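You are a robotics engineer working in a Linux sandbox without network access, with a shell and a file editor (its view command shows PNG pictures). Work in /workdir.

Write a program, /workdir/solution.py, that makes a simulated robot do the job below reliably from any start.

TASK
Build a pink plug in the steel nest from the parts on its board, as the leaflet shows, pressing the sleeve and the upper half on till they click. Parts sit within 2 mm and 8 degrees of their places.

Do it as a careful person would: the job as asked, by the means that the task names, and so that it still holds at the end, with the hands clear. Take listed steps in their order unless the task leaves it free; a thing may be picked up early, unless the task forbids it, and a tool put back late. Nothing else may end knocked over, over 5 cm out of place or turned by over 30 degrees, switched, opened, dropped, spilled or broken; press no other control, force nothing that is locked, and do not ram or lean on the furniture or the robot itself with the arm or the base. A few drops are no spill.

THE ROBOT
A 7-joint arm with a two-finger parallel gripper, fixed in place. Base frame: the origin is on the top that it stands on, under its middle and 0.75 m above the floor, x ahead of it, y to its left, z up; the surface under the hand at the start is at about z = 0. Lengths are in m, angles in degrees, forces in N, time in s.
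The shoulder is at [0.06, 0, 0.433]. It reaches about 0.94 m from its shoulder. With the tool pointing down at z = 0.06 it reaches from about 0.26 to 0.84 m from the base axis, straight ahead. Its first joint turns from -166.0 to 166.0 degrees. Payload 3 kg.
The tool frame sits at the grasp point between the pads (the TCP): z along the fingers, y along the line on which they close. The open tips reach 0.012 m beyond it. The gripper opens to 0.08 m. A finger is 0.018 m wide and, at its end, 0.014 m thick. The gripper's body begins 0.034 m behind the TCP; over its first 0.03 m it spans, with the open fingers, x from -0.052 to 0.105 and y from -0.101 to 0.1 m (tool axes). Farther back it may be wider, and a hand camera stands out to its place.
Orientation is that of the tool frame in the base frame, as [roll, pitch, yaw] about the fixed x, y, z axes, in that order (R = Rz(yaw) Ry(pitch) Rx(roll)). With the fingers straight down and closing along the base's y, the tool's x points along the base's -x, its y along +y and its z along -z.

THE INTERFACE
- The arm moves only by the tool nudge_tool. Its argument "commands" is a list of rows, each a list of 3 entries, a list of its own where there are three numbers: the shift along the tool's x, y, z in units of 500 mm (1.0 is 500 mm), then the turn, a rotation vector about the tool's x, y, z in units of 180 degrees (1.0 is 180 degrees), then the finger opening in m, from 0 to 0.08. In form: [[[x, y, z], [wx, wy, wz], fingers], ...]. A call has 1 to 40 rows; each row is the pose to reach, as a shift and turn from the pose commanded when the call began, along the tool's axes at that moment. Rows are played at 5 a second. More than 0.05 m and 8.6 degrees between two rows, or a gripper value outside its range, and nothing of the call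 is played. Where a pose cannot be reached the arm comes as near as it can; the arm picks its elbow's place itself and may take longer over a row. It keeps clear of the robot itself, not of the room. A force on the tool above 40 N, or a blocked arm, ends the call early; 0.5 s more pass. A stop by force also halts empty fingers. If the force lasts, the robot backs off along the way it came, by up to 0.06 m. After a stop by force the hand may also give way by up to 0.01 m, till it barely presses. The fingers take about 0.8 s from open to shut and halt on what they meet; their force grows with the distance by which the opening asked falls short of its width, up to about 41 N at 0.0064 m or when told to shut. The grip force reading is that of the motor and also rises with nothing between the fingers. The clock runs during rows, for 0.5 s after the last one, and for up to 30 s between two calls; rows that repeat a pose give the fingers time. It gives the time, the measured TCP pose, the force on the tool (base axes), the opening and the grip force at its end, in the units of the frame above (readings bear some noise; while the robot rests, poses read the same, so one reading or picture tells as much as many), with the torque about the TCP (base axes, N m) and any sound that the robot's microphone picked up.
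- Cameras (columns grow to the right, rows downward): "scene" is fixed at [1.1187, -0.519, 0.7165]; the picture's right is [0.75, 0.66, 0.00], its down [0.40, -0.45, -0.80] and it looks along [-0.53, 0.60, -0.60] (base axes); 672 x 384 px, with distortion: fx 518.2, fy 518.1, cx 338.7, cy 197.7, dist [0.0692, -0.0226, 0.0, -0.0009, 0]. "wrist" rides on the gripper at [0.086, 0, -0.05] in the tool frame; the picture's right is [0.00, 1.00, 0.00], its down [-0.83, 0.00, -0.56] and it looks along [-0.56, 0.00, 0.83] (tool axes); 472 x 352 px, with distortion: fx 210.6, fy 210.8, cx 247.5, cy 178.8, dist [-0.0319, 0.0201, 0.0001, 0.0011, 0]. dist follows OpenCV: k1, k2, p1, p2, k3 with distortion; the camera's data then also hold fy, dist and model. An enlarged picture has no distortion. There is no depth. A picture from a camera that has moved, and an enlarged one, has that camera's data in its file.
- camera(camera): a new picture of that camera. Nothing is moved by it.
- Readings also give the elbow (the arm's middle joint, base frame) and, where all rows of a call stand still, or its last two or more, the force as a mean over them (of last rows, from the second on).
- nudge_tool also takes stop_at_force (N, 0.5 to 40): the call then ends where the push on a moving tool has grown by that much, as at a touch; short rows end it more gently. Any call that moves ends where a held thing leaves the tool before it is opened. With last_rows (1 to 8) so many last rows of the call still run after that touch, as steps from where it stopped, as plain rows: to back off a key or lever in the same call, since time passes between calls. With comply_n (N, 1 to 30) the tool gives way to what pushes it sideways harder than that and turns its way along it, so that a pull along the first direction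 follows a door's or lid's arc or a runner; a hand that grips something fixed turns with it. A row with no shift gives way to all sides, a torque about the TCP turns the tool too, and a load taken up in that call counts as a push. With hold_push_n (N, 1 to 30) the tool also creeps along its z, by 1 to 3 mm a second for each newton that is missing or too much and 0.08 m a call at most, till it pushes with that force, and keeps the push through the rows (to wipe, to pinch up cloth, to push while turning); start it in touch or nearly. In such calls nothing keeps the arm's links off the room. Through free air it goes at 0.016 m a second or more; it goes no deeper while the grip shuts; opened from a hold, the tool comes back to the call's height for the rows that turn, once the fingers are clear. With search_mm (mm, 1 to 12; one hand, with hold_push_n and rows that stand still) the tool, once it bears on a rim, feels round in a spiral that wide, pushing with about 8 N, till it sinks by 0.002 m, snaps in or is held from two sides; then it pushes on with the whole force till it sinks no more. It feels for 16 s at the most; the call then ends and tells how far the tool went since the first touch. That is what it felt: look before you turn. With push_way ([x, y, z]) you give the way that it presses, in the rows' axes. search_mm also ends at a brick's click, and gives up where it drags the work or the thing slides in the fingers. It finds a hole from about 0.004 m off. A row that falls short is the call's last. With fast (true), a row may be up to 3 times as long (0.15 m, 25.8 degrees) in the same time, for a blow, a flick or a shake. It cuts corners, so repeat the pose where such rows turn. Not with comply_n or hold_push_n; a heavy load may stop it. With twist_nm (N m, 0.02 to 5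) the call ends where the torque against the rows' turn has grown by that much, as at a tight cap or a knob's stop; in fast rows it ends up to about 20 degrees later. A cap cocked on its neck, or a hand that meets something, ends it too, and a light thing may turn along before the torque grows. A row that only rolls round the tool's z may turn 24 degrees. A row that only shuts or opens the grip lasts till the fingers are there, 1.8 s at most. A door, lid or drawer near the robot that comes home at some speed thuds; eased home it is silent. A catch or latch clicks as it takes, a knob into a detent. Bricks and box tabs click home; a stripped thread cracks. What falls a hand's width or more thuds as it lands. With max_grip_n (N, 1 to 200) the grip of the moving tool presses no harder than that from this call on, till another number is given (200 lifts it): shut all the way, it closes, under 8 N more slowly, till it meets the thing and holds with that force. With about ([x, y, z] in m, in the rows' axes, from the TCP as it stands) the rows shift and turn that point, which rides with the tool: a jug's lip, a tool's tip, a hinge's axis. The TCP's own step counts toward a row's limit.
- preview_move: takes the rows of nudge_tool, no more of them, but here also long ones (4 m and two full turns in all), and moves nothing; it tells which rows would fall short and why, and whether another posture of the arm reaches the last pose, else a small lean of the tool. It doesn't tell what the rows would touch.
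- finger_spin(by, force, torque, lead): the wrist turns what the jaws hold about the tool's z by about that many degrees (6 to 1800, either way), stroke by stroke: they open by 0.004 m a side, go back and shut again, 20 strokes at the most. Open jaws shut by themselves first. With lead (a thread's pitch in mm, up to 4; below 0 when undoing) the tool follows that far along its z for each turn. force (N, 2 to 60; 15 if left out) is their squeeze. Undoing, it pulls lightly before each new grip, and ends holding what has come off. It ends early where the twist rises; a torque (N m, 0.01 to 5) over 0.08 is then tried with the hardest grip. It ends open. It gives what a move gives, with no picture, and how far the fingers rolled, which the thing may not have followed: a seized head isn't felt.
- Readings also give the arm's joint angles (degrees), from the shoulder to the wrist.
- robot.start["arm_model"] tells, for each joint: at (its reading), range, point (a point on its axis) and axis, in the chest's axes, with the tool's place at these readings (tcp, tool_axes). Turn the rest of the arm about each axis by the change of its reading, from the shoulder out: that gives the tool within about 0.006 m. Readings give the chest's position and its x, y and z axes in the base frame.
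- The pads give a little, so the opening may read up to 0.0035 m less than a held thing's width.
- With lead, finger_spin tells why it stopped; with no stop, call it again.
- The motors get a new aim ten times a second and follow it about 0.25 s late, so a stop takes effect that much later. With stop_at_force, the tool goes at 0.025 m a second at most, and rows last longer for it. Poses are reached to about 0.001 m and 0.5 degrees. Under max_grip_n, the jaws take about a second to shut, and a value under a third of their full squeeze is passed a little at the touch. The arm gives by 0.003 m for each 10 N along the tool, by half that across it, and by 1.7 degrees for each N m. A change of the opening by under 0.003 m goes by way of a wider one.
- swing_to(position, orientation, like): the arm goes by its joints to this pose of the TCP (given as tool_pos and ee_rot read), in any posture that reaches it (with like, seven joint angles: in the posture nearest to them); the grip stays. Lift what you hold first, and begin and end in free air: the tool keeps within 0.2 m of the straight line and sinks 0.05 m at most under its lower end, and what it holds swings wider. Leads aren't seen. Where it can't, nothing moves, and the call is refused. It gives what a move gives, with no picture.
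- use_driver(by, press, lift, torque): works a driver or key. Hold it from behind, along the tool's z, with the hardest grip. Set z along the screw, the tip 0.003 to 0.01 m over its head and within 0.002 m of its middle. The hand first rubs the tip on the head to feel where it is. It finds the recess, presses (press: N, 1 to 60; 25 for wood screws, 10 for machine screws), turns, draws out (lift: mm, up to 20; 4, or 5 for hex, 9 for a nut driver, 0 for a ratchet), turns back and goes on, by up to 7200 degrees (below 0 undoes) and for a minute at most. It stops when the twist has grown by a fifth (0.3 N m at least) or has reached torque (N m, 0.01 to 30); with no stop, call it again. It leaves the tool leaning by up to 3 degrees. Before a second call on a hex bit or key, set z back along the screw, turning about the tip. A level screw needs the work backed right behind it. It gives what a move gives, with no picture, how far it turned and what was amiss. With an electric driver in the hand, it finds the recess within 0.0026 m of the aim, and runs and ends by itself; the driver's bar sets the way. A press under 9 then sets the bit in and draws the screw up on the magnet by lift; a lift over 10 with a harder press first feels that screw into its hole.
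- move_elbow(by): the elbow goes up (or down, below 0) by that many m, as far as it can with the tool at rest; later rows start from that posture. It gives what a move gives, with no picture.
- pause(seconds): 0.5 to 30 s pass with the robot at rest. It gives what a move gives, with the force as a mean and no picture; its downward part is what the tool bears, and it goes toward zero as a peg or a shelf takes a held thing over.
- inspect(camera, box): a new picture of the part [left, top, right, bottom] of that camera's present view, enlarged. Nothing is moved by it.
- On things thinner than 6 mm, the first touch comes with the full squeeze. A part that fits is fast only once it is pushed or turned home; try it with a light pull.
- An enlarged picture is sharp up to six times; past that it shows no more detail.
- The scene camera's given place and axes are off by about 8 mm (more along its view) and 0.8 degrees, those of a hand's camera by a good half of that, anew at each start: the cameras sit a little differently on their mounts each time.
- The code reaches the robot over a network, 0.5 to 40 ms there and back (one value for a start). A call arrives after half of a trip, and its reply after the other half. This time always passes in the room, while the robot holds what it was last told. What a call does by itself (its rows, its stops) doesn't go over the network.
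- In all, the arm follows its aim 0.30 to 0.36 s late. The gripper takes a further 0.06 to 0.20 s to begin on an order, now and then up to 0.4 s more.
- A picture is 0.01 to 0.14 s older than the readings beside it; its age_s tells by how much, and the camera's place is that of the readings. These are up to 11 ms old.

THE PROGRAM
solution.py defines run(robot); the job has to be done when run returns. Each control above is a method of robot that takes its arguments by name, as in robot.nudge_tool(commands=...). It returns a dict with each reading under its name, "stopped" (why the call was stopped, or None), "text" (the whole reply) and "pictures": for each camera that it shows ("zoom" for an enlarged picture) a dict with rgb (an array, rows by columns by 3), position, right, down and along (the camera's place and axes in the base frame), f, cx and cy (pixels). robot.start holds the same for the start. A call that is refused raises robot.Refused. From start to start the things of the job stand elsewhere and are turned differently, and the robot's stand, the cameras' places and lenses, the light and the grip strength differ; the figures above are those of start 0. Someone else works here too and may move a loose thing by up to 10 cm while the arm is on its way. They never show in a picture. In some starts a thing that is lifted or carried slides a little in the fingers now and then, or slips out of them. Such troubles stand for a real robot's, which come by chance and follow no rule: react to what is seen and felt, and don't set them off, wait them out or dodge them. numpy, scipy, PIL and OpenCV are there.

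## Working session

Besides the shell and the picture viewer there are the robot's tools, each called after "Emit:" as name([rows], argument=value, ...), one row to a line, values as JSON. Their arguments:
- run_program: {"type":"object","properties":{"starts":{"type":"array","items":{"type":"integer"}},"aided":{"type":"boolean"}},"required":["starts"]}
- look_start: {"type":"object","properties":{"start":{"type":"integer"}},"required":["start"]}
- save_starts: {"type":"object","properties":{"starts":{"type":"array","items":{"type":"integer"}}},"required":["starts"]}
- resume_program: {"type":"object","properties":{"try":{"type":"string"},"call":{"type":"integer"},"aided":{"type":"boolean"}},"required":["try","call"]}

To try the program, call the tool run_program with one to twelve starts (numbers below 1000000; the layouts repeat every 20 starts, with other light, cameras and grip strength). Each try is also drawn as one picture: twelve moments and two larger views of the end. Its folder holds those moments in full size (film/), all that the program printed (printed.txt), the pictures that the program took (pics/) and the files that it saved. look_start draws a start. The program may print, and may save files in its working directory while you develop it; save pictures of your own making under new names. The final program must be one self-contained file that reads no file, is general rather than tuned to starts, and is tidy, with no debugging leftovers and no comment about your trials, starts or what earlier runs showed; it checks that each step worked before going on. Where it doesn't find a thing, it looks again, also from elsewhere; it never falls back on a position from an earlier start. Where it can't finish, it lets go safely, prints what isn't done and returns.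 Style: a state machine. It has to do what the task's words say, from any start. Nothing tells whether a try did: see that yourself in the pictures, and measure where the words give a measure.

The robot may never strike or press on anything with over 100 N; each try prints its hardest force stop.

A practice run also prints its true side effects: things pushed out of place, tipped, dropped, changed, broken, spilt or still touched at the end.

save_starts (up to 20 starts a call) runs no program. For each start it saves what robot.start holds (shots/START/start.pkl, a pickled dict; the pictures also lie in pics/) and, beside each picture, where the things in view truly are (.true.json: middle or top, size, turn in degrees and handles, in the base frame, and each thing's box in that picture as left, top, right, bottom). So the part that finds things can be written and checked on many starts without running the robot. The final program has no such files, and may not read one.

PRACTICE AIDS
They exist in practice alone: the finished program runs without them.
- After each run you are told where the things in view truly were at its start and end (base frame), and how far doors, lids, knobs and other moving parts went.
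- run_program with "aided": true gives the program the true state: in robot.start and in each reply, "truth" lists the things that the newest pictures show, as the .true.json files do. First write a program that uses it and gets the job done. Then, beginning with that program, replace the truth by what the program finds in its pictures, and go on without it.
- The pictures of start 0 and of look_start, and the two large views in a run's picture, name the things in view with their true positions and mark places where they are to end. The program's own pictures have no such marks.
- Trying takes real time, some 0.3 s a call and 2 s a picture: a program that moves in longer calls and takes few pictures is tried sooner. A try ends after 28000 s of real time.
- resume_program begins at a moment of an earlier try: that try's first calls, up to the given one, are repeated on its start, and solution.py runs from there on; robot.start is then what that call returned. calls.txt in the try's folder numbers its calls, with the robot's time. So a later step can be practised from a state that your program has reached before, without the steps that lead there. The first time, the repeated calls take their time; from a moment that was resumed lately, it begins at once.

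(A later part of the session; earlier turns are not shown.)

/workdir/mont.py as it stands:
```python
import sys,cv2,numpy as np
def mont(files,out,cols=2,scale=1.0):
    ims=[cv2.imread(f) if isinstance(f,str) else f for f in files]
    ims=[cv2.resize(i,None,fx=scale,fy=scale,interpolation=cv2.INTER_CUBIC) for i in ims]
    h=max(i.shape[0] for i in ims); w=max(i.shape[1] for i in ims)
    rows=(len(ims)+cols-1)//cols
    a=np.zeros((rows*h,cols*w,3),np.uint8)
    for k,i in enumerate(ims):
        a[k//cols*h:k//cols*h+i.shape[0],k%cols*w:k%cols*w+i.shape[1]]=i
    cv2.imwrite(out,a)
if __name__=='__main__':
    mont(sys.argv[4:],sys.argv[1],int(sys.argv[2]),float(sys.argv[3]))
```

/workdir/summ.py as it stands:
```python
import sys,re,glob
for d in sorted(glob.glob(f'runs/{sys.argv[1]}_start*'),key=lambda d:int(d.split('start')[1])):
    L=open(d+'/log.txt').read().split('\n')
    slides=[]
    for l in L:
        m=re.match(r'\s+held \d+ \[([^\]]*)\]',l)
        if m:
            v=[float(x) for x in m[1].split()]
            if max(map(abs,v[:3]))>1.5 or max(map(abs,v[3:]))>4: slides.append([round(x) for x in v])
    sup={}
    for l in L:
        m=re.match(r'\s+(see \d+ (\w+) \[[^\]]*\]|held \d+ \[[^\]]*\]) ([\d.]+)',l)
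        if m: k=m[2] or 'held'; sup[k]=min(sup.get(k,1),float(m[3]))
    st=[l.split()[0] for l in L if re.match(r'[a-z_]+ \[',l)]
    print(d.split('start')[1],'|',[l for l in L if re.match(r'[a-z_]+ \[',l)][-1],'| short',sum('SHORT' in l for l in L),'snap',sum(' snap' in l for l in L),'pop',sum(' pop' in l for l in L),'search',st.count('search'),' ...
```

Emit:
run_program(starts=[40,41,42,43,44,45,46,47,48,49,50,51])

```text
start 40: the program ran to its end; ended at 240 s after 186 calls; force stops 0; side effects: none; picture: runs/026_start40/film.png
truly, at the start (base frame, m): lower plug half middle [0.345, 0.044, 0.023], turned 0.0 degrees; terminal pin middle [0.556, 0.036, 0.024], turned 0.0 degrees; terminal pin middle [0.598, 0.036, 0.024], turned 0.0 degrees; cord sleeve middle [0.575, 0.105, 0.024], turned 0.0 degrees; upper plug half middle [0.345, 0.109, 0.023], turned 0.0 degrees; steel plug nest middle [0.46, 0.07, 0.027], turned 0.0 degrees; plug work board middle [0.46, 0.07, 0.011], turned 0.0 degrees
truly, at the end (base frame, m): lower plug half middle [0.461, 0.069, 0.035], turned 0.0 degrees; terminal pin middle [0.466, 0.092, 0.038], turned 3.0 degrees; terminal pin middle [0.454, 0.091, 0.038], turned 3.0 degrees; cord sleeve middle [0.461, 0.04, 0.039], turned 0.0 degrees; upper plug half middle [0.461, 0.069, 0.043], turned 0.0 degrees; steel plug nest middle [0.46, 0.07, 0.027], turned 0.0 degrees; plug work board middle [0.46, 0.07, 0.011], turned 0.0 degrees; plug pin middle [0.484, 0.386, 0.002], turned -122.0 degrees; plug pin middle [0.468, 0.396, 0.002], turned 81.0 degrees; yellow screwdriver middle [0.395, 0.404, 0.008], turned 4.0 degrees; socket box middle [0.642, 0.4, 0.019], turned 28.0 degrees; plug leaflet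 middle [0.856, 0.171, 0.133], turned -1.0 degrees; plug cover middle [0.544, 0.449, 0.004], turned 150.0 degrees; pink plug body middle [0.522, 0.472, 0.004], turned -22.0 degrees
truly, parts that move: carton lock tab turns from 0 (shut) to 120 (open) degrees: 165 at the start, 165 to 165 on the way, 165 at the end; wide carton flap turns from 0 (shut) to 120 (open) degrees: 214 at the start, 214 to 214 on the way, 214 at the end

start 41: the program ran to its end; ended at 235 s after 193 calls; force stops 0; side effects: none; picture: runs/026_start41/film.png
truly, at the start (base frame, m): lower plug half middle [0.345, 0.044, 0.023], turned 0.0 degrees; terminal pin middle [0.556, 0.036, 0.024], turned 0.0 degrees; terminal pin middle [0.598, 0.036, 0.024], turned 0.0 degrees; cord sleeve middle [0.575, 0.105, 0.024], turned 0.0 degrees; upper plug half middle [0.345, 0.109, 0.023], turned 0.0 degrees; narrow carton flap middle [0.341, 0.59, 0.115], turned to 103.0 degrees (shut 0.0, open 120.0); yellow screwdriver middle [0.395, 0.404, 0.008], turned 4.0 degrees; carton lock tab middle [0.28, 0.523, 0.053], turned to 165.0 degrees (shut 0.0, open 120.0); wide carton flap middle [0.148, 0.501, 0.091], turned to 214.0 degrees (shut 0.0, open 120.0); plug pin middle [0.468, 0.396, 0.002], turned 81.0 degrees; plug cover middle [0.211, 0.586, 0.095], turned -148.0 degrees; plug cover middle [0.235, 0.602, 0.095], turned -148.0 degrees; case screw middle [0.21, 0.588, 0.091], turned -148.0 degrees; plug pin middle [0.484, 0.386, 0.002], turned -122.0 degrees; case screw middle [0.234, 0.603, 0.091], turned -148.0 degrees; plug pin middle [0.211, 0.574, 0.074], turned -148.0 degrees
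truly, at the end (base frame, m): lower plug half middle [0.461, 0.069, 0.035], turned 0.0 degrees; terminal pin middle [0.467, 0.091, 0.038], turned 0.0 degrees; terminal pin middle [0.454, 0.091, 0.038], turned -2.0 degrees; cord sleeve middle [0.461, 0.039, 0.039], turned 0.0 degrees; upper plug half middle [0.461, 0.069, 0.043], turned 0.0 degrees; steel plug nest middle [0.46, 0.07, 0.027], turned 0.0 degrees; plug work board middle [0.46, 0.07, 0.011], turned 0.0 degrees; plug pin middle [0.484, 0.386, 0.002], turned -122.0 degrees; plug pin middle [0.468, 0.396, 0.002], turned 81.0 degrees; yellow screwdriver middle [0.395, 0.404, 0.008], turned 4.0 degrees; socket box middle [0.642, 0.4, 0.019], turned 28.0 degrees; plug cover middle [0.544, 0.449, 0.004], turned 150.0 degrees; plug leaflet middle [0.862, 0.163, 0.133], turned 4.0 degrees; pink plug body middle [0.522, 0.472, 0.004], turned -22.0 degrees
truly, parts that move: narrow carton flap turns from 0 (shut) to 120 (open) degrees: 103 at the start, 103 to 103 on the way, 103 at the end; carton lock tab turns from 0 (shut) to 120 (open) degrees: 165 at the start, 165 to 165 on the way, 165 at the end; wide carton flap turns from 0 (shut) to 120 (open) degrees: 214 at the start, 214 to 214 on the way, 214 at the end

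start 42: the program ran to its end; ended at 336 s after 254 calls; force stops 0; side effects: none; picture: runs/026_start42/film.png
truly, at the start (base frame, m): lower plug half middle [0.295, -0.006, 0.023], turned 0.0 degrees; terminal pin middle [0.506, -0.014, 0.024], turned 0.0 degrees; terminal pin middle [0.548, -0.014, 0.024], turned 0.0 degrees; cord sleeve middle [0.525, 0.055, 0.024], turned 0.0 degrees; upper plug half middle [0.295, 0.059, 0.023], turned 0.0 degrees; socket box middle [0.592, 0.35, 0.019], turned 28.0 degrees; plug pin middle [0.434, 0.336, 0.002], turned -122.0 degrees; stripped lead end middle [0.404, 0.307, 0.003], turned 15.0 degrees; plug pin middle [0.418, 0.346, 0.002], turned 81.0 degrees; plug cover middle [0.494, 0.399, 0.004], turned 150.0 degrees; pink plug body middle [0.472, 0.422, 0.004], turned -22.0 degrees; yellow screwdriver middle [0.345, 0.354, 0.008], turned 4.0 degrees; narrow carton flap middle [0.291, 0.54, 0.115], turned to 103.0 degrees (shut 0.0, open 120.0); handled pink plug middle [0.515, 0.533, 0.022], turned -3.0 degrees; steel plug nest middle [0.41, 0.02, 0.027], turned 0.0 degrees; handled pink plug middle [0.465, 0.531, 0.012], turned 56.0 degrees
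truly, at the end (base frame, m): lower plug half middle [0.411, 0.019, 0.035], turned 0.0 degrees; terminal pin middle [0.417, 0.041, 0.038], turned 0.0 degrees; terminal pin middle [0.404, 0.041, 0.038], turned 0.0 degrees; cord sleeve middle [0.41, -0.01, 0.039], turned -1.0 degrees; upper plug half middle [0.411, 0.019, 0.043], turned 0.0 degrees; steel plug nest middle [0.41, 0.02, 0.027], turned 0.0 degrees; plug work board middle [0.41, 0.02, 0.011], turned 0.0 degrees; plug pin middle [0.434, 0.336, 0.002], turned -122.0 degrees; plug pin middle [0.418, 0.346, 0.002], turned 81.0 degrees; yellow screwdriver middle [0.345, 0.354, 0.008], turned 4.0 degrees; socket box middle [0.592, 0.35, 0.019], turned 28.0 degrees; plug leaflet middle [0.81, 0.021, 0.133], turned 1.0 degrees; plug cover middle [0.494, 0.399, 0.004], turned 150.0 degrees; pink plug body middle [0.472, 0.422, 0.004], turned -22.0 degrees
truly, parts that move: narrow carton flap turns from 0 (shut) to 120 (open) degrees: 103 at the start, 103 to 103 on the way, 103 at the end; carton lock tab turns from 0 (shut) to 120 (open) degrees: 165 at the start, 165 to 165 on the way, 165 at the end; wide carton flap turns from 0 (shut) to 120 (open) degrees: 214 at the start, 214 to 214 on the way, 214 at the end
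upper half, insert: it does not go in
upper half, insert: it does not go in

start 43: the program ran to its end; ended at 229 s after 182 calls; force stops 0; side effects: none; picture: runs/026_start43/film.png
truly, at the start (base frame, m): lower plug half middle [0.239, -0.178, 0.023], turned -45.0 degrees; terminal pin middle [0.383, -0.333, 0.024], turned -45.0 degrees; terminal pin middle [0.413, -0.362, 0.024], turned -45.0 degrees; cord sleeve middle [0.445, -0.297, 0.024], turned -45.0 degrees; upper plug half middle [0.285, -0.132, 0.023], turned -45.0 degrees; steel plug nest middle [0.34, -0.24, 0.027], turned -45.0 degrees; plug work board middle [0.34, -0.24, 0.011], turned -45.0 degrees; plug leaflet middle [0.662, -0.471, 0.133], turned -42.0 degrees
truly, at the end (base frame, m): lower plug half middle [0.339, -0.242, 0.035], turned -45.0 degrees; terminal pin middle [0.359, -0.231, 0.038], turned -46.0 degrees; terminal pin middle [0.35, -0.222, 0.038], turned -46.0 degrees; cord sleeve middle [0.318, -0.263, 0.039], turned -46.0 degrees; upper plug half middle [0.339, -0.242, 0.043], turned -45.0 degrees; steel plug nest middle [0.34, -0.241, 0.027], turned -45.0 degrees; plug work board middle [0.34, -0.24, 0.011], turned -45.0 degrees; plug pin middle [0.58, -0.034, 0.002], turned -167.0 degrees; plug pin middle [0.575, -0.015, 0.002], turned 36.0 degrees; yellow screwdriver middle [0.53, 0.042, 0.008], turned -41.0 degrees; socket box middle [0.702, -0.135, 0.019], turned -16.0 degrees; plug leaflet middle [0.662, -0.471, 0.133], turned -42.0 degrees; plug cover middle [0.667, -0.031, 0.004], turned 105.0 degrees; pink plug body middle [0.668, 0.0, 0.004], turned -67.0 degrees
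truly, parts that move: wide carton flap turns from 0 (shut) to 120 (open) degrees: 214 at the start, 214 to 214 on the way, 214 at the end

start 44: the program ran to its end; ended at 258 s after 204 calls; force stops 0; side effects: none; picture: runs/026_start44/film.png
truly, at the start (base frame, m): lower plug half middle [0.345, 0.044, 0.023], turned 0.0 degrees; terminal pin middle [0.556, 0.036, 0.024], turned 0.0 degrees; terminal pin middle [0.598, 0.036, 0.024], turned 0.0 degrees; cord sleeve middle [0.575, 0.105, 0.024], turned 0.0 degrees; upper plug half middle [0.345, 0.109, 0.023], turned 0.0 degrees; steel plug nest middle [0.46, 0.07, 0.027], turned 0.0 degrees; plug work board middle [0.46, 0.07, 0.011], turned 0.0 degrees
truly, at the end (base frame, m): lower plug half middle [0.461, 0.069, 0.035], turned 0.0 degrees; terminal pin middle [0.466, 0.091, 0.038], turned 1.0 degrees; terminal pin middle [0.454, 0.091, 0.038], turned 1.0 degrees; cord sleeve middle [0.461, 0.04, 0.039], turned 0.0 degrees; upper plug half middle [0.461, 0.069, 0.043], turned 0.0 degrees; steel plug nest middle [0.46, 0.07, 0.027], turned 0.0 degrees; plug work board middle [0.46, 0.07, 0.011], turned 0.0 degrees; plug pin middle [0.484, 0.386, 0.002], turned -122.0 degrees; plug pin middle [0.468, 0.396, 0.002], turned 81.0 degrees; yellow screwdriver middle [0.395, 0.404, 0.008], turned 4.0 degrees; socket box middle [0.642, 0.4, 0.019], turned 28.0 degrees; plug leaflet middle [0.854, 0.14, 0.133], turned -1.0 degrees; plug cover middle [0.544, 0.449, 0.004], turned 150.0 degrees; pink plug body middle [0.522, 0.472, 0.004], turned -22.0 degrees
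truly, parts that move: carton lock tab turns from 0 (shut) to 120 (open) degrees: 165 at the start, 165 to 165 on the way, 165 at the end; wide carton flap turns from 0 (shut) to 120 (open) degrees: 214 at the start, 214 to 214 on the way, 214 at the end

start 45: the program ran to its end; ended at 281 s after 205 calls; force stops 0; side effects: none; picture: runs/026_start45/film.png
truly, at the start (base frame, m): lower plug half middle [0.345, 0.044, 0.023], turned 0.0 degrees; terminal pin middle [0.556, 0.036, 0.024], turned 0.0 degrees; terminal pin middle [0.598, 0.036, 0.024], turned 0.0 degrees; cord sleeve middle [0.575, 0.105, 0.024], turned 0.0 degrees; upper plug half middle [0.345, 0.109, 0.023], turned 0.0 degrees; steel plug nest middle [0.46, 0.07, 0.027], turned 0.0 degrees; plug work board middle [0.46, 0.07, 0.011], turned 0.0 degrees
truly, at the end (base frame, m): lower plug half middle [0.46, 0.068, 0.035], turned 0.0 degrees; terminal pin middle [0.466, 0.091, 0.038], turned 0.0 degrees; terminal pin middle [0.454, 0.091, 0.038], turned -1.0 degrees; cord sleeve middle [0.46, 0.039, 0.039], turned 0.0 degrees; upper plug half middle [0.46, 0.068, 0.043], turned 0.0 degrees; steel plug nest middle [0.46, 0.069, 0.027], turned 0.0 degrees; plug work board middle [0.46, 0.07, 0.011], turned 0.0 degrees; plug pin middle [0.484, 0.386, 0.002], turned -122.0 degrees; plug pin middle [0.468, 0.396, 0.002], turned 81.0 degrees; yellow screwdriver middle [0.395, 0.404, 0.008], turned 4.0 degrees; socket box middle [0.642, 0.4, 0.019], turned 28.0 degrees; plug leaflet middle [0.86, 0.154, 0.133], turned 7.0 degrees; plug cover middle [0.544, 0.449, 0.004], turned 150.0 degrees; pink plug body middle [0.522, 0.472, 0.004], turned -22.0 degrees
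truly, parts that move: carton lock tab turns from 0 (shut) to 120 (open) degrees: 165 at the start, 165 to 165 on the way, 165 at the end; wide carton flap turns from 0 (shut) to 120 (open) degrees: 214 at the start, 214 to 214 on the way, 214 at the end
lower half, grasp: stopped in row 4: the held thing left the tool; the commanded pose is now the measured one
first pin, align: stopped in row 5: the held thing left the tool; the commanded pose is now the measured one

start 46: the program ran to its end; ended at 339 s after 276 calls; force stops 0; side effects: none; picture: runs/026_start46/film.png
truly, at the start (base frame, m): lower plug half middle [0.345, 0.044, 0.023], turned 0.0 degrees; terminal pin middle [0.556, 0.036, 0.024], turned 0.0 degrees; terminal pin middle [0.598, 0.036, 0.024], turned 0.0 degrees; cord sleeve middle [0.575, 0.105, 0.024], turned 0.0 degrees; upper plug half middle [0.345, 0.109, 0.023], turned 0.0 degrees; wide carton flap middle [0.148, 0.501, 0.091], turned to 214.0 degrees (shut 0.0, open 120.0); carton lock tab middle [0.28, 0.523, 0.053], turned to 165.0 degrees (shut 0.0, open 120.0); narrow carton flap middle [0.341, 0.59, 0.115], turned to 103.0 degrees (shut 0.0, open 120.0); yellow screwdriver middle [0.395, 0.404, 0.008], turned 4.0 degrees; plug cover middle [0.186, 0.571, 0.095], turned -148.0 degrees; plug cover middle [0.162, 0.555, 0.095], turned -148.0 degrees; plug cover middle [0.211, 0.586, 0.095], turned -148.0 degrees; case screw middle [0.185, 0.572, 0.091], turned -148.0 degrees; case screw middle [0.21, 0.588, 0.091], turned -148.0 degrees; plug pin middle [0.186, 0.559, 0.074], turned -148.0 degrees; plug cover middle [0.235, 0.602, 0.095], turned -148.0 degrees
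truly, at the end (base frame, m): lower plug half middle [0.461, 0.068, 0.035], turned 0.0 degrees; terminal pin middle [0.467, 0.091, 0.038], turned 2.0 degrees; terminal pin middle [0.454, 0.091, 0.038], turned 0.0 degrees; cord sleeve middle [0.461, 0.039, 0.039], turned -1.0 degrees; upper plug half middle [0.461, 0.068, 0.043], turned 0.0 degrees; steel plug nest middle [0.46, 0.07, 0.027], turned 0.0 degrees; plug work board middle [0.46, 0.07, 0.011], turned 0.0 degrees; plug pin middle [0.484, 0.386, 0.002], turned -122.0 degrees; plug pin middle [0.468, 0.396, 0.002], turned 81.0 degrees; yellow screwdriver middle [0.395, 0.404, 0.008], turned 4.0 degrees; socket box middle [0.642, 0.4, 0.019], turned 28.0 degrees; plug cover middle [0.544, 0.449, 0.004], turned 150.0 degrees; plug leaflet middle [0.859, 0.18, 0.133], turned 6.0 degrees; pink plug body middle [0.522, 0.472, 0.004], turned -22.0 degrees
truly, parts that move: wide carton flap turns from 0 (shut) to 120 (open) degrees: 214 at the start, 214 to 214 on the way, 214 at the end; carton lock tab turns from 0 (shut) to 120 (open) degrees: 165 at the start, 165 to 165 on the way, 165 at the end; narrow carton flap turns from 0 (shut) to 120 (open) degrees: 103 at the start, 103 to 103 on the way, 103 at the end
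upper half, insert: it does not go in
upper half, insert: it does not go in

start 47: the program ran to its end; ended at 249 s after 193 calls; force stops 0; side effects: none; picture: runs/026_start47/film.png
truly, at the start (base frame, m): lower plug half middle [0.345, 0.044, 0.023], turned 0.0 degrees; terminal pin middle [0.556, 0.036, 0.024], turned 0.0 degrees; terminal pin middle [0.598, 0.036, 0.024], turned 0.0 degrees; cord sleeve middle [0.575, 0.105, 0.024], turned 0.0 degrees; upper plug half middle [0.345, 0.109, 0.023], turned 0.0 degrees; narrow carton flap middle [0.341, 0.59, 0.115], turned to 103.0 degrees (shut 0.0, open 120.0); carton lock tab middle [0.28, 0.523, 0.053], turned to 165.0 degrees (shut 0.0, open 120.0); plug cover middle [0.235, 0.602, 0.095], turned -148.0 degrees; plug cover middle [0.26, 0.617, 0.095], turned -148.0 degrees; plug cover middle [0.211, 0.586, 0.095], turned -148.0 degrees; case screw middle [0.234, 0.603, 0.091], turned -148.0 degrees; plug cover middle [0.284, 0.633, 0.095], turned -148.0 degrees; case screw middle [0.258, 0.619, 0.091], turned -148.0 degrees; carton lid middle [0.199, 0.629, 0.136], turned to 240.1 degrees (shut 0.0, open 150.0); wide carton flap middle [0.148, 0.501, 0.091], turned to 214.0 degrees (shut 0.0, open 120.0); yellow screwdriver middle [0.395, 0.404, 0.008], turned 4.0 degrees
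truly, at the end (base frame, m): lower plug half middle [0.461, 0.069, 0.035], turned 0.0 degrees; terminal pin middle [0.467, 0.091, 0.038], turned 1.0 degrees; terminal pin middle [0.455, 0.092, 0.038], turned -1.0 degrees; cord sleeve middle [0.461, 0.04, 0.039], turned 0.0 degrees; upper plug half middle [0.461, 0.069, 0.043], turned 0.0 degrees; steel plug nest middle [0.46, 0.07, 0.027], turned 0.0 degrees; plug work board middle [0.46, 0.07, 0.011], turned 0.0 degrees; plug pin middle [0.484, 0.386, 0.002], turned -122.0 degrees; plug pin middle [0.468, 0.396, 0.002], turned 81.0 degrees; yellow screwdriver middle [0.395, 0.404, 0.008], turned 4.0 degrees; socket box middle [0.642, 0.4, 0.019], turned 28.0 degrees; plug leaflet middle [0.847, 0.197, 0.133], turned 0.0 degrees; plug cover middle [0.544, 0.449, 0.004], turned 150.0 degrees; pink plug body middle [0.522, 0.472, 0.004], turned -22.0 degrees
truly, parts that move: narrow carton flap turns from 0 (shut) to 120 (open) degrees: 103 at the start, 103 to 103 on the way, 103 at the end; carton lock tab turns from 0 (shut) to 120 (open) degrees: 165 at the start, 165 to 165 on the way, 165 at the end; carton lid turns from 0 (shut) to 150 (open) degrees: 240.1 at the start, 240.1 to 240.1 on the way, 240.1 at the end; wide carton flap turns from 0 (shut) to 120 (open) degrees: 214 at the start, 214 to 214 on the way, 214 at the end

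start 48: the program ran to its end; ended at 52 s after 121 calls; force stops 0; side effects: none; picture: runs/026_start48/film.png
truly, at the start (base frame, m): lower plug half middle [0.345, 0.044, 0.023], turned 0.0 degrees; terminal pin middle [0.556, 0.036, 0.024], turned 0.0 degrees; terminal pin middle [0.598, 0.036, 0.024], turned 0.0 degrees; cord sleeve middle [0.575, 0.105, 0.024], turned 0.0 degrees; upper plug half middle [0.345, 0.109, 0.023], turned 0.0 degrees; steel plug nest middle [0.46, 0.07, 0.027], turned 0.0 degrees; plug work board middle [0.46, 0.07, 0.011], turned 0.0 degrees
truly, at the end (base frame, m): lower plug half middle [0.345, 0.044, 0.023], turned 0.0 degrees; cord sleeve middle [0.575, 0.105, 0.024], turned 0.0 degrees; upper plug half middle [0.345, 0.109, 0.023], turned 0.0 degrees
lower half, survey: the nest is not seen
lower half, survey: the nest is not seen
lower half, survey: the nest is not seen
lower half, survey: the nest is not seen
lower half, survey: the nest is not seen
lower half, survey: the nest is not seen
lower half, survey: the nest is not seen
lower half, survey: the nest is not seen
lower half, survey: the nest is not seen
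lower half, survey: the nest is not seen
lower half, survey: the nest is not seen
Not in place: lower half, first pin, second pin, sleeve, upper half

start 49: the program ran to its end; ended at 234 s after 191 calls; force stops 0; side effects: none; picture: runs/026_start49/film.png
truly, at the start (base frame, m): lower plug half middle [0.345, 0.044, 0.023], turned 0.0 degrees; terminal pin middle [0.556, 0.036, 0.024], turned 0.0 degrees; terminal pin middle [0.598, 0.036, 0.024], turned 0.0 degrees; cord sleeve middle [0.575, 0.105, 0.024], turned 0.0 degrees; upper plug half middle [0.345, 0.109, 0.023], turned 0.0 degrees; steel plug nest middle [0.46, 0.07, 0.027], turned 0.0 degrees; plug work board middle [0.46, 0.07, 0.011], turned 0.0 degrees
truly, at the end (base frame, m): lower plug half middle [0.461, 0.069, 0.035], turned 0.0 degrees; terminal pin middle [0.467, 0.092, 0.038], turned 0.0 degrees; terminal pin middle [0.454, 0.091, 0.038], turned 0.0 degrees; cord sleeve middle [0.461, 0.04, 0.039], turned 0.0 degrees; upper plug half middle [0.461, 0.069, 0.043], turned 0.0 degrees; steel plug nest middle [0.46, 0.07, 0.027], turned 0.0 degrees; plug work board middle [0.46, 0.07, 0.011], turned 0.0 degrees; plug pin middle [0.484, 0.386, 0.002], turned -122.0 degrees; plug pin middle [0.468, 0.396, 0.002], turned 81.0 degrees; yellow screwdriver middle [0.395, 0.404, 0.008], turned 4.0 degrees; socket box middle [0.642, 0.4, 0.019], turned 28.0 degrees; plug cover middle [0.544, 0.449, 0.004], turned 150.0 degrees; plug leaflet middle [0.87, 0.169, 0.133], turned -1.0 degrees; pink plug body middle [0.522, 0.472, 0.004], turned -22.0 degrees
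truly, parts that move: wide carton flap turns from 0 (shut) to 120 (open) degrees: 214 at the start, 214 to 214 on the way, 214 at the end
upper half, insert: it does not go in

start 50: the program ran to its end; ended at 202 s after 158 calls; force stops 0; side effects: none; picture: runs/026_start50/film.png
truly, at the start (base frame, m): lower plug half middle [0.239, -0.178, 0.023], turned -45.0 degrees; terminal pin middle [0.383, -0.333, 0.024], turned -45.0 degrees; terminal pin middle [0.413, -0.362, 0.024], turned -45.0 degrees; cord sleeve middle [0.445, -0.297, 0.024], turned -45.0 degrees; upper plug half middle [0.285, -0.132, 0.023], turned -45.0 degrees; steel plug nest middle [0.34, -0.24, 0.027], turned -45.0 degrees; plug work board middle [0.34, -0.24, 0.011], turned -45.0 degrees
truly, at the end (base frame, m): lower plug half middle [0.339, -0.241, 0.035], turned -45.0 degrees; terminal pin middle [0.36, -0.23, 0.038], turned -45.0 degrees; terminal pin middle [0.35, -0.221, 0.038], turned -45.0 degrees; cord sleeve middle [0.319, -0.262, 0.039], turned -45.0 degrees; upper plug half middle [0.339, -0.241, 0.043], turned -45.0 degrees; steel plug nest middle [0.34, -0.24, 0.027], turned -45.0 degrees; plug work board middle [0.34, -0.24, 0.011], turned -45.0 degrees; plug pin middle [0.58, -0.034, 0.002], turned -167.0 degrees; plug pin middle [0.575, -0.015, 0.002], turned 36.0 degrees; yellow screwdriver middle [0.53, 0.042, 0.008], turned -41.0 degrees; socket box middle [0.702, -0.135, 0.019], turned -16.0 degrees; plug cover middle [0.667, -0.031, 0.004], turned 105.0 degrees; plug leaflet middle [0.703, -0.436, 0.133], turned -42.0 degrees; pink plug body middle [0.668, 0.0, 0.004], turned -67.0 degrees
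truly, parts that move: wide carton flap turns from 0 (shut) to 120 (open) degrees: 214 at the start, 214 to 214 on the way, 214 at the end

start 51: the program ran to its end; ended at 48 s after 179 calls; force stops 0; side effects: none; picture: runs/026_start51/film.png
truly, at the start (base frame, m): lower plug half middle [0.169, -0.178, 0.023], turned -45.0 degrees; terminal pin middle [0.312, -0.333, 0.024], turned -45.0 degrees; terminal pin middle [0.342, -0.362, 0.024], turned -45.0 degrees; cord sleeve middle [0.375, -0.297, 0.024], turned -45.0 degrees; upper plug half middle [0.215, -0.132, 0.023], turned -45.0 degrees; plug leaflet middle [0.592, -0.486, 0.133], turned -49.0 degrees; steel plug nest middle [0.269, -0.24, 0.027], turned -45.0 degrees; plug work board middle [0.269, -0.24, 0.011], turned -45.0 degrees; socket box middle [0.631, -0.135, 0.019], turned -16.0 degrees
truly, at the end (base frame, m): lower plug half middle [0.169, -0.178, 0.023], turned -45.0 degrees; terminal pin middle [0.312, -0.333, 0.024], turned -45.0 degrees; terminal pin middle [0.342, -0.362, 0.024], turned -45.0 degrees; cord sleeve middle [0.375, -0.297, 0.024], turned -45.0 degrees; upper plug half middle [0.215, -0.132, 0.023], turned -45.0 degrees; steel plug nest middle [0.269, -0.24, 0.027], turned -45.0 degrees; plug work board middle [0.269, -0.24, 0.011], turned -45.0 degrees; plug pin middle [0.509, -0.034, 0.002], turned -167.0 degrees; plug pin middle [0.505, -0.015, 0.002], turned 36.0 degrees; yellow screwdriver middle [0.459, 0.042, 0.008], turned -41.0 degrees; socket box middle [0.631, -0.135, 0.019], turned -16.0 degrees; plug leaflet middle [0.592, -0.486, 0.133], turned -49.0 degrees; plug cover middle [0.596, -0.031, 0.004], turned 105.0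 degrees
lower half, approach: the hand cannot get at it
lower half, approach: the hand cannot get at it
lower half, approach: the hand cannot get at it
lower half, approach: the hand cannot get at it
lower half, approach: the hand cannot get at it
lower half, approach: the hand cannot get at it
lower half, approach: the hand cannot get at it
lower half, approach: the hand cannot get at it
lower half, approach: the hand cannot get at it
lower half, approach: the hand cannot get at it
lower half, approach: the hand cannot get at it
Not in place: lower half, first pin, second pin, sleeve, upper half
```

```bash
cd /workdir; python3 summ.py 026; for s in 42 49; do echo == $s; sed -n '/^grasp \[upper/,$p' runs/026_start$s/log.txt | grep -v "preview\|settle" | cut -c1-160 | head -24; done; echo; head -14 runs/026_start51/log.txt | cut -c1-200; head -8 runs/026_start48/log.txt | cut -c1-200
```

```text
40 | leave [upper half] call 185 t 238.2 cpu 11 | short 0 snap 2 pop 0 search 0 set_down 0 {'low': 0.58, 'held': 0.64, 'nest': 0.66, 'pin': 0.84, 'slv': 0.82, 'up': 0.67} slides [[-2, 0, 2, 0, 4, 0]]
41 | leave [upper half] call 192 t 233.2 cpu 11 | short 0 snap 2 pop 0 search 0 set_down 0 {'low': 0.58, 'held': 0.69, 'nest': 0.86, 'pin': 0.89, 'slv': 0.96, 'up': 0.7} slides []
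42 | leave [upper half] call 253 t 333.9 cpu 57 | short 7 snap 2 pop 0 search 1 set_down 1 {'low': 0.6, 'held': 0.6, 'nest': 0.75, 'pin': 0.88, 'slv': 0.89, 'up': 0.7} slides []
43 | leave [upper half] call 181 t 227.3 cpu 11 | short 0 snap 2 pop 0 search 0 set_down 0 {'low': 0.62, 'held': 0.76, 'nest': 0.81, 'pin': 0.83, 'slv': 0.92, 'up': 0.7} slides []
44 | leave [upper half] call 203 t 256.4 cpu 11 | short 0 snap 2 pop 0 search 0 set_down 0 {'low': 0.59, 'held': 0.79, 'nest': 0.84, 'pin': 0.89, 'slv': 0.83, 'up': 0.7} slides []
45 | leave [upper half] call 204 t 278.6 cpu 28 | short 0 snap 2 pop 0 search 2 set_down 0 {'low': 0.64, 'nest': 0.8, 'held': 0.71, 'pin': 0.87, 'slv': 0.92, 'up': 0.72} slides [[0, -1, 2, -2, 0, 0]]
46 | leave [upper half] call 275 t 337.0 cpu 29 | short 0 snap 2 pop 0 search 1 set_down 1 {'low': 0.57, 'held': 0.7, 'nest': 0.74, 'pin': 0.9, 'slv': 0.87, 'up': 0.72} slides []
47 | leave [upper half] call 192 t 246.8 cpu 10 | short 0 snap 2 pop 0 search 0 set_down 0 {'low': 0.66, 'held': 0.79, 'nest': 0.86, 'pin': 0.88, 'slv': 0.91, 'up': 0.71} slides []
48 | leave [lower half] call 120 t 50.2 cpu 11 | short 0 snap 0 pop 0 search 0 set_down 0 {} slides []
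49 | leave [upper half] call 190 t 232.1 cpu 12 | short 0 snap 2 pop 0 search 0 set_down 0 {'low': 0.6, 'held': 0.76, 'nest': 0.87, 'pin': 0.86, 'slv': 0.91, 'up': 0.68} slides []
50 | leave [upper half] call 157 t 199.9 cpu 10 | short 0 snap 2 pop 0 search 0 set_down 0 {'low': 0.67, 'held': 0.62, 'nest': 0.87, 'pin': 0.87, 'slv': 0.94, 'up': 0.7} slides []
51 | leave [lower half] call 178 t 46.2 cpu 3 | short 0 snap 0 pop 0 search 0 set_down 0 {} slides []
== 42
grasp [upper half] call 131 t 154.4 cpu 9
    grasp 0.6 axis [1. 0. 0.] 27.3 direct True open 37.3 [-115.18   42.31   24.15    0.01    0.01   89.98]
    see 42 up [-115.27   38.46   18.18    0.03 -179.98    0.  ] 0.74
carry [upper half] call 141 t 167.8 cpu 9
    held 43 [-0.05  0.29  0.    0.34  0.35  0.12] 0.79 bite 2.33 gap 27.3 vs seat 
    see 44 nest [-0.03 -0.03  0.17  0.01  0.03 -0.02] 0.87
align [upper half] call 145 t 170.3 cpu 10
    held 45 [ 0.01 -0.15  0.12 -0.65  0.    0.02] 0.6 bite 2.26 gap 27.3 vs seat [-0.51 -0.3  -7.53 -0.4  -0.19 -0.01]
    see 46 nest [-0.28 -0.06  0.13  0.01  0.03  0.04] 0.84
    held 47 [-0.01 -0.08  0.03 -0.24  0.21  0.03] 0.73 bite 2.19 gap 27.3 vs seat [-0.04  0.26 -7.66 -0.24  0.29  0.1 ]
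    see 48 nest [-0.06 -0.07  0.03  0.01  0.03 -0.03] 0.86
insert [upper half] call 150 t 174.7 cpu 11
      call 151 177.5 F [-0.7, -0.1, 0.2] z 0.057 gap 0.0273 None stopped in row 10: the force on the tool changed by as much 
!! upper half, insert: it does not go in
recover [upper half] call 152 t 178.8 cpu 11
carry [upper half] call 154 t 181.4 cpu 11
    held 49 [ 0.01 -0.09 -0.03 -0.04 -0.22 -0.02] 0.73 bite 2.27 gap 27.3 vs seat 
    see 50 nest [ 0.01 -0.11 -0.06  0.01  0.03  0.03] 0.86
align [upper half] call 158 t 183.1 cpu 11
    held 51 [-0.03  0.18 -0.08  0.57  0.34  0.01] 0.67 bite 2.23 gap 27.3 vs seat [ 0.32  0.23 -8.37  0.56  0.    0.06]
    see 52 nest [-0.16 -0.05 -0.02  0.01  0.03 -0.02] 0.87
insert [upper half] call 160 t 184.6 cpu 12
      call 161 188.0 F [-0.4, 0.2, 1.9] z 0.0555 gap 0.0273 None stopped in row 13: the force on the tool changed by as much 
!! upper half, insert: it does not go in
== 49
grasp [upper half] call 138 t 166.6 cpu 8
    grasp 0.5 axis [1. 0. 0.] 27.3 direct True open 37.3 [-114.77   42.07   24.02    0.04   -0.05   89.98]
    see 44 up [-114.99   38.39   17.75    0.02  179.96    0.12] 0.68
carry [upper half] call 148 t 180.8 cpu 9
    held 45 [-0.05  0.04  0.03  0.41  0.    0.13] 0.8 bite 2.48 gap 27.1 vs seat 
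    see 46 nest [ 0.14 -0.18  0.14 -0.03 -0.   -0.08] 0.91
align [upper half] call 152 t 183.4 cpu 9
    held 47 [-0.02 -0.14 -0.11  0.15  0.02 -0.07] 0.78 bite 2.59 gap 27.1 vs seat [ 0.35 -0.61 -9.19  0.37  0.17  0.11]
    see 48 nest [-0.01 -0.03  0.16 -0.03 -0.   -0.08] 0.9
    held 49 [-0.06 -0.27 -0.18  0.17  0.13 -0.18] 0.77 bite 2.78 gap 27.1 vs seat [ 0.17  0.06 -8.08 -0.18  0.24 -0.06]
    see 50 nest [ 0.17  0.02  0.18 -0.03 -0.   -0.08] 0.91
    held 51 [ 0.09  0.18  0.12 -0.13 -0.18  0.22] 0.77 bite 2.63 gap 27.1 vs seat [ 0.45  0.03 -8.09  0.07 -0.28  0.15]
    see 52 nest [-0.22 -0.08  0.23 -0.03 -0.   -0.08] 0.91
insert [upper half] call 161 t 192.6 cpu 10
      call 162 196.1 F [0.0, 0.0, 1.4] z 0.0549 gap 0.0271 None stopped in row 14: the force on the tool changed by as much 
!! upper half, insert: it does not go in
recover [upper half] call 163 t 197.4 cpu 10
carry [upper half] call 165 t 200.1 cpu 10
    held 53 [ 0.02  0.1   0.06 -0.03 -0.06  0.01] 0.77 bite 2.56 gap 27.1 vs seat 
    see 54 nest [ 0.19 -0.14  0.13 -0.02 -0.   -0.11] 0.9
align [upper half] call 169 t 202.0 cpu 11
    held 55 [-0.08 -0.18 -0.12  0.09  0.19 -0.16] 0.77 bite 2.71 gap 27.1 vs seat [ 0.13  0.57 -8.24 -0.24  0.19 -0.04]
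    see 56 nest [ 0.08 -0.03  0.19 -0.02 -0.   -0.07] 0.9
    held 57 [ 0.04  0.01  0.01 -0.02 -0.04  0.05] 0.76 bite 2.7 gap 27.1 vs seat [ 0.02  0.1  -7.7   0.14 -0.19  0.07]

survey [lower half] call 0 t 0 cpu 1
calibrate [lower half] call 6 t 4.2 cpu 1
    mount [ 2.57 -0.56  3.59 -0.07 -0.38 -0.05] nest [ 268.8  -240.91    8.94    0.16   -0.04  -45.02]
approach [lower half] call 15 t 16.6 cpu 2
      preview row 2, 3, 4, 5 (row 2: the arm would meet the robot's body; short by 0.039 m and 0.0 degrees; another posture 
      preview row 4, 5, 6, 7, 8 (row 4: the arm would meet the robot's body; short by 0.008 m and 36.0 degrees; another post
      preview row 2, 3, 4, 5 (row 2: the arm would meet the robot's body; short by 0.037 m and 3.0 degrees; another posture 
      preview row 2, 3, 4, 5 (row 2: the arm would meet the robot's body; short by 0.038 m and 3.0 degrees; another posture 
      preview row 4, 5, 6, 7, 8 (row 4: the arm would meet the robot's body; short by 0.045 m and 192.0 degrees; another pos
      preview row 4, 5, 6, 7, 8 (row 4: the arm would meet the robot's body; short by 0.007 m and 32.0 degrees; another post
      preview row 3, 4, 5, 6, 7 (row 3: the arm would meet the robot's body; short by 0.037 m and 6.0 degrees; another postu
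      preview row 4, 5, 6, 7, 8, 9 (row 4: the arm would meet the robot's body; short by 0.046 m and 195.0 degrees; another 
      preview row 3, 4, 5 (row 3: the arm would meet the robot's body; short by 0.038 m and 6.0 degrees; no clear posture re
      preview row 4, 5, 6 (row 4: the arm would meet the robot's body; short by 0.007 m and 27.0 degrees; no clear posture r
survey [lower half] call 0 t 0 cpu 1
      preview row 1 (row 1: joint 2, 7 at its end (1 is at the shoulder); short by 0.512 m and 114.0 degrees; another postur
      preview row 1, 2 (row 1: joint 2, 4 at its end (1 is at the shoulder); short by 0.37 m and 61.0 degrees; another postu
!! lower half, survey: the nest is not seen
recover [lower half] call 10 t 6.6 cpu 1
survey [lower half] call 10 t 6.6 cpu 1
      preview row 1 (row 1: joint 2, 7 at its end (1 is at the shoulder); short by 0.515 m and 114.0 degrees; another postur
      preview row 1, 2 (row 1: joint 2, 4 at its end (1 is at the shoulder); short by 0.371 m and 61.0 degrees; another post
```

```bash
cd /workdir/runs/026_start48; ls pics | head -20 | tr '\n' ' '; python3 ../../mont.py /workdir/v.png 3 0.9 $(ls pics/*.png | head -6)
```

```text
000_scene.json 000_scene.png 000_wrist.json 000_wrist.png 002_scene.json 002_scene.png 006_zoom.json 006_zoom.png 007_zoom.json 007_zoom.png 008_zoom.json 008_zoom.png 009_zoom.json 009_zoom.png 013_scene.json 013_scene.png 016_zoom.json 016_zoom.png 017_zoom.json 017_zoom.png 
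```

View /workdir/v.png

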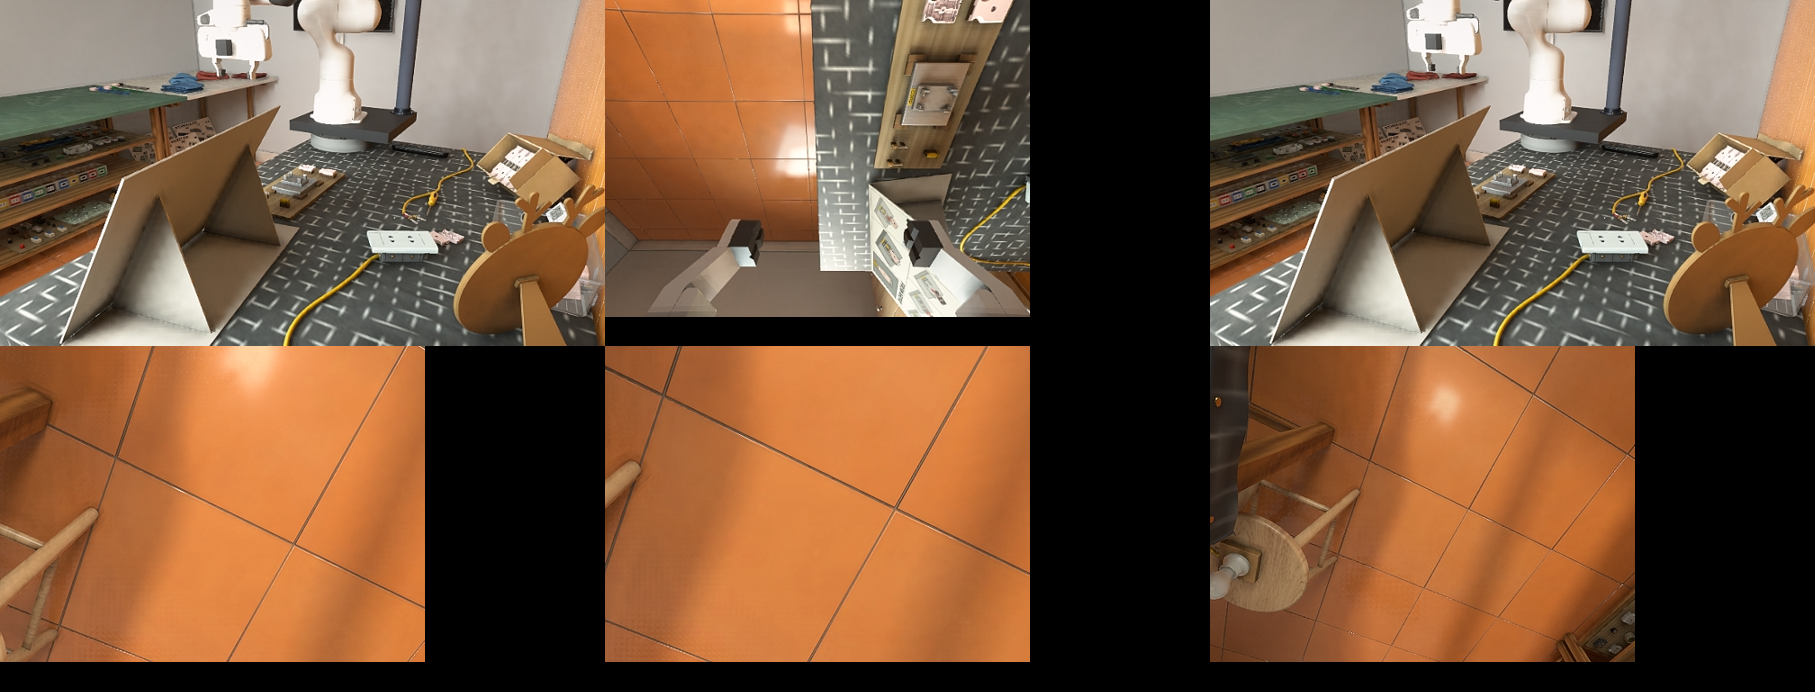

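Emit:
save_starts(starts=[40,41,42,43,44,45,46,47,48,49,50,51,52,53,54,55,56,57,58,59])

```text
shots/40: start.pkl, pics/000_scene.true.json, pics/000_wrist.true.json
shots/41: start.pkl, pics/000_scene.true.json, pics/000_wrist.true.json
shots/42: start.pkl, pics/000_scene.true.json, pics/000_wrist.true.json
shots/43: start.pkl, pics/000_scene.true.json, pics/000_wrist.true.json
shots/44: start.pkl, pics/000_scene.true.json, pics/000_wrist.true.json
shots/45: start.pkl, pics/000_scene.true.json, pics/000_wrist.true.json
shots/46: start.pkl, pics/000_scene.true.json, pics/000_wrist.true.json
shots/47: start.pkl, pics/000_scene.true.json, pics/000_wrist.true.json
shots/48: start.pkl, pics/000_scene.true.json, pics/000_wrist.true.json
shots/49: start.pkl, pics/000_scene.true.json, pics/000_wrist.true.json
shots/50: start.pkl, pics/000_scene.true.json, pics/000_wrist.true.json
shots/51: start.pkl, pics/000_scene.true.json, pics/000_wrist.true.json
shots/52: start.pkl, pics/000_scene.true.json, pics/000_wrist.true.json
shots/53: start.pkl, pics/000_scene.true.json, pics/000_wrist.true.json
shots/54: start.pkl, pics/000_scene.true.json, pics/000_wrist.true.json
shots/55: start.pkl, pics/000_scene.true.json, pics/000_wrist.true.json
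shots/56: start.pkl, pics/000_scene.true.json, pics/000_wrist.true.json
shots/57: start.pkl, pics/000_scene.true.json, pics/000_wrist.true.json
shots/58: start.pkl, pics/000_scene.true.json, pics/000_wrist.true.json
shots/59: start.pkl, pics/000_scene.true.json, pics/000_wrist.true.json
```

Emit:
save_starts(starts=[60,61,62,63,64,65,66,67,68,69,70,71,72,73,74,75,76,77,78,79])

```text
shots/60: start.pkl, pics/000_scene.true.json, pics/000_wrist.true.json
shots/61: start.pkl, pics/000_scene.true.json, pics/000_wrist.true.json
shots/62: start.pkl, pics/000_scene.true.json, pics/000_wrist.true.json
shots/63: start.pkl, pics/000_scene.true.json, pics/000_wrist.true.json
shots/64: start.pkl, pics/000_scene.true.json, pics/000_wrist.true.json
shots/65: start.pkl, pics/000_scene.true.json, pics/000_wrist.true.json
shots/66: start.pkl, pics/000_scene.true.json, pics/000_wrist.true.json
shots/67: start.pkl, pics/000_scene.true.json, pics/000_wrist.true.json
shots/68: start.pkl, pics/000_scene.true.json, pics/000_wrist.true.json
shots/69: start.pkl, pics/000_scene.true.json, pics/000_wrist.true.json
shots/70: start.pkl, pics/000_scene.true.json, pics/000_wrist.true.json
shots/71: start.pkl, pics/000_scene.true.json, pics/000_wrist.true.json
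shots/72: start.pkl, pics/000_scene.true.json, pics/000_wrist.true.json
shots/73: start.pkl, pics/000_scene.true.json, pics/000_wrist.true.json
shots/74: start.pkl, pics/000_scene.true.json, pics/000_wrist.true.json
shots/75: start.pkl, pics/000_scene.true.json, pics/000_wrist.true.json
shots/76: start.pkl, pics/000_scene.true.json, pics/000_wrist.true.json
shots/77: start.pkl, pics/000_scene.true.json, pics/000_wrist.true.json
shots/78: start.pkl, pics/000_scene.true.json, pics/000_wrist.true.json
shots/79: start.pkl, pics/000_scene.true.json, pics/000_wrist.true.json
```

Emit:
save_starts(starts=[80,81,82,83,84,85,86,87,88,89,90,91,92,93,94,95,96,97,98,99])

```text
shots/80: start.pkl, pics/000_scene.true.json, pics/000_wrist.true.json
shots/81: start.pkl, pics/000_scene.true.json, pics/000_wrist.true.json
shots/82: start.pkl, pics/000_scene.true.json, pics/000_wrist.true.json
shots/83: start.pkl, pics/000_scene.true.json, pics/000_wrist.true.json
shots/84: start.pkl, pics/000_scene.true.json, pics/000_wrist.true.json
shots/85: start.pkl, pics/000_scene.true.json, pics/000_wrist.true.json
shots/86: start.pkl, pics/000_scene.true.json, pics/000_wrist.true.json
shots/87: start.pkl, pics/000_scene.true.json, pics/000_wrist.true.json
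shots/88: start.pkl, pics/000_scene.true.json, pics/000_wrist.true.json
shots/89: start.pkl, pics/000_scene.true.json, pics/000_wrist.true.json
shots/90: start.pkl, pics/000_scene.true.json, pics/000_wrist.true.json
shots/91: start.pkl, pics/000_scene.true.json, pics/000_wrist.true.json
shots/92: start.pkl, pics/000_scene.true.json, pics/000_wrist.true.json
shots/93: start.pkl, pics/000_scene.true.json, pics/000_wrist.true.json
shots/94: start.pkl, pics/000_scene.true.json, pics/000_wrist.true.json
shots/95: start.pkl, pics/000_scene.true.json, pics/000_wrist.true.json
shots/96: start.pkl, pics/000_scene.true.json, pics/000_wrist.true.json
shots/97: start.pkl, pics/000_scene.true.json, pics/000_wrist.true.json
shots/98: start.pkl, pics/000_scene.true.json, pics/000_wrist.true.json
shots/99: start.pkl, pics/000_scene.true.json, pics/000_wrist.true.json
```

Emit:
save_starts(starts=[100,101,102,103,104,105,106,107,108,109,110,111,112,113,114,115,116,117,118,119])

```text
shots/100: start.pkl, pics/000_scene.true.json, pics/000_wrist.true.json
shots/101: start.pkl, pics/000_scene.true.json, pics/000_wrist.true.json
shots/102: start.pkl, pics/000_scene.true.json, pics/000_wrist.true.json
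shots/103: start.pkl, pics/000_scene.true.json, pics/000_wrist.true.json
shots/104: start.pkl, pics/000_scene.true.json, pics/000_wrist.true.json
shots/105: start.pkl, pics/000_scene.true.json, pics/000_wrist.true.json
shots/106: start.pkl, pics/000_scene.true.json, pics/000_wrist.true.json
shots/107: start.pkl, pics/000_scene.true.json, pics/000_wrist.true.json
shots/108: start.pkl, pics/000_scene.true.json, pics/000_wrist.true.json
shots/109: start.pkl, pics/000_scene.true.json, pics/000_wrist.true.json
shots/110: start.pkl, pics/000_scene.true.json, pics/000_wrist.true.json
shots/111: start.pkl, pics/000_scene.true.json, pics/000_wrist.true.json
shots/112: start.pkl, pics/000_scene.true.json, pics/000_wrist.true.json
shots/113: start.pkl, pics/000_scene.true.json, pics/000_wrist.true.json
shots/114: start.pkl, pics/000_scene.true.json, pics/000_wrist.true.json
shots/115: start.pkl, pics/000_scene.true.json, pics/000_wrist.true.json
shots/116: start.pkl, pics/000_scene.true.json, pics/000_wrist.true.json
shots/117: start.pkl, pics/000_scene.true.json, pics/000_wrist.true.json
shots/118: start.pkl, pics/000_scene.true.json, pics/000_wrist.true.json
shots/119: start.pkl, pics/000_scene.true.json, pics/000_wrist.true.json
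```

Emit:
save_starts(starts=[120,121,122,123,124,125,126,127,128,129,130,131,132,133,134,135,136,137,138,139])

```text
shots/120: start.pkl, pics/000_scene.true.json, pics/000_wrist.true.json
shots/121: start.pkl, pics/000_scene.true.json, pics/000_wrist.true.json
shots/122: start.pkl, pics/000_scene.true.json, pics/000_wrist.true.json
shots/123: start.pkl, pics/000_scene.true.json, pics/000_wrist.true.json
shots/124: start.pkl, pics/000_scene.true.json, pics/000_wrist.true.json
shots/125: start.pkl, pics/000_scene.true.json, pics/000_wrist.true.json
shots/126: start.pkl, pics/000_scene.true.json, pics/000_wrist.true.json
shots/127: start.pkl, pics/000_scene.true.json, pics/000_wrist.true.json
shots/128: start.pkl, pics/000_scene.true.json, pics/000_wrist.true.json
shots/129: start.pkl, pics/000_scene.true.json, pics/000_wrist.true.json
shots/130: start.pkl, pics/000_scene.true.json, pics/000_wrist.true.json
shots/131: start.pkl, pics/000_scene.true.json, pics/000_wrist.true.json
shots/132: start.pkl, pics/000_scene.true.json, pics/000_wrist.true.json
shots/133: start.pkl, pics/000_scene.true.json, pics/000_wrist.true.json
shots/134: start.pkl, pics/000_scene.true.json, pics/000_wrist.true.json
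shots/135: start.pkl, pics/000_scene.true.json, pics/000_wrist.true.json
shots/136: start.pkl, pics/000_scene.true.json, pics/000_wrist.true.json
shots/137: start.pkl, pics/000_scene.true.json, pics/000_wrist.true.json
shots/138: start.pkl, pics/000_scene.true.json, pics/000_wrist.true.json
shots/139: start.pkl, pics/000_scene.true.json, pics/000_wrist.true.json
```

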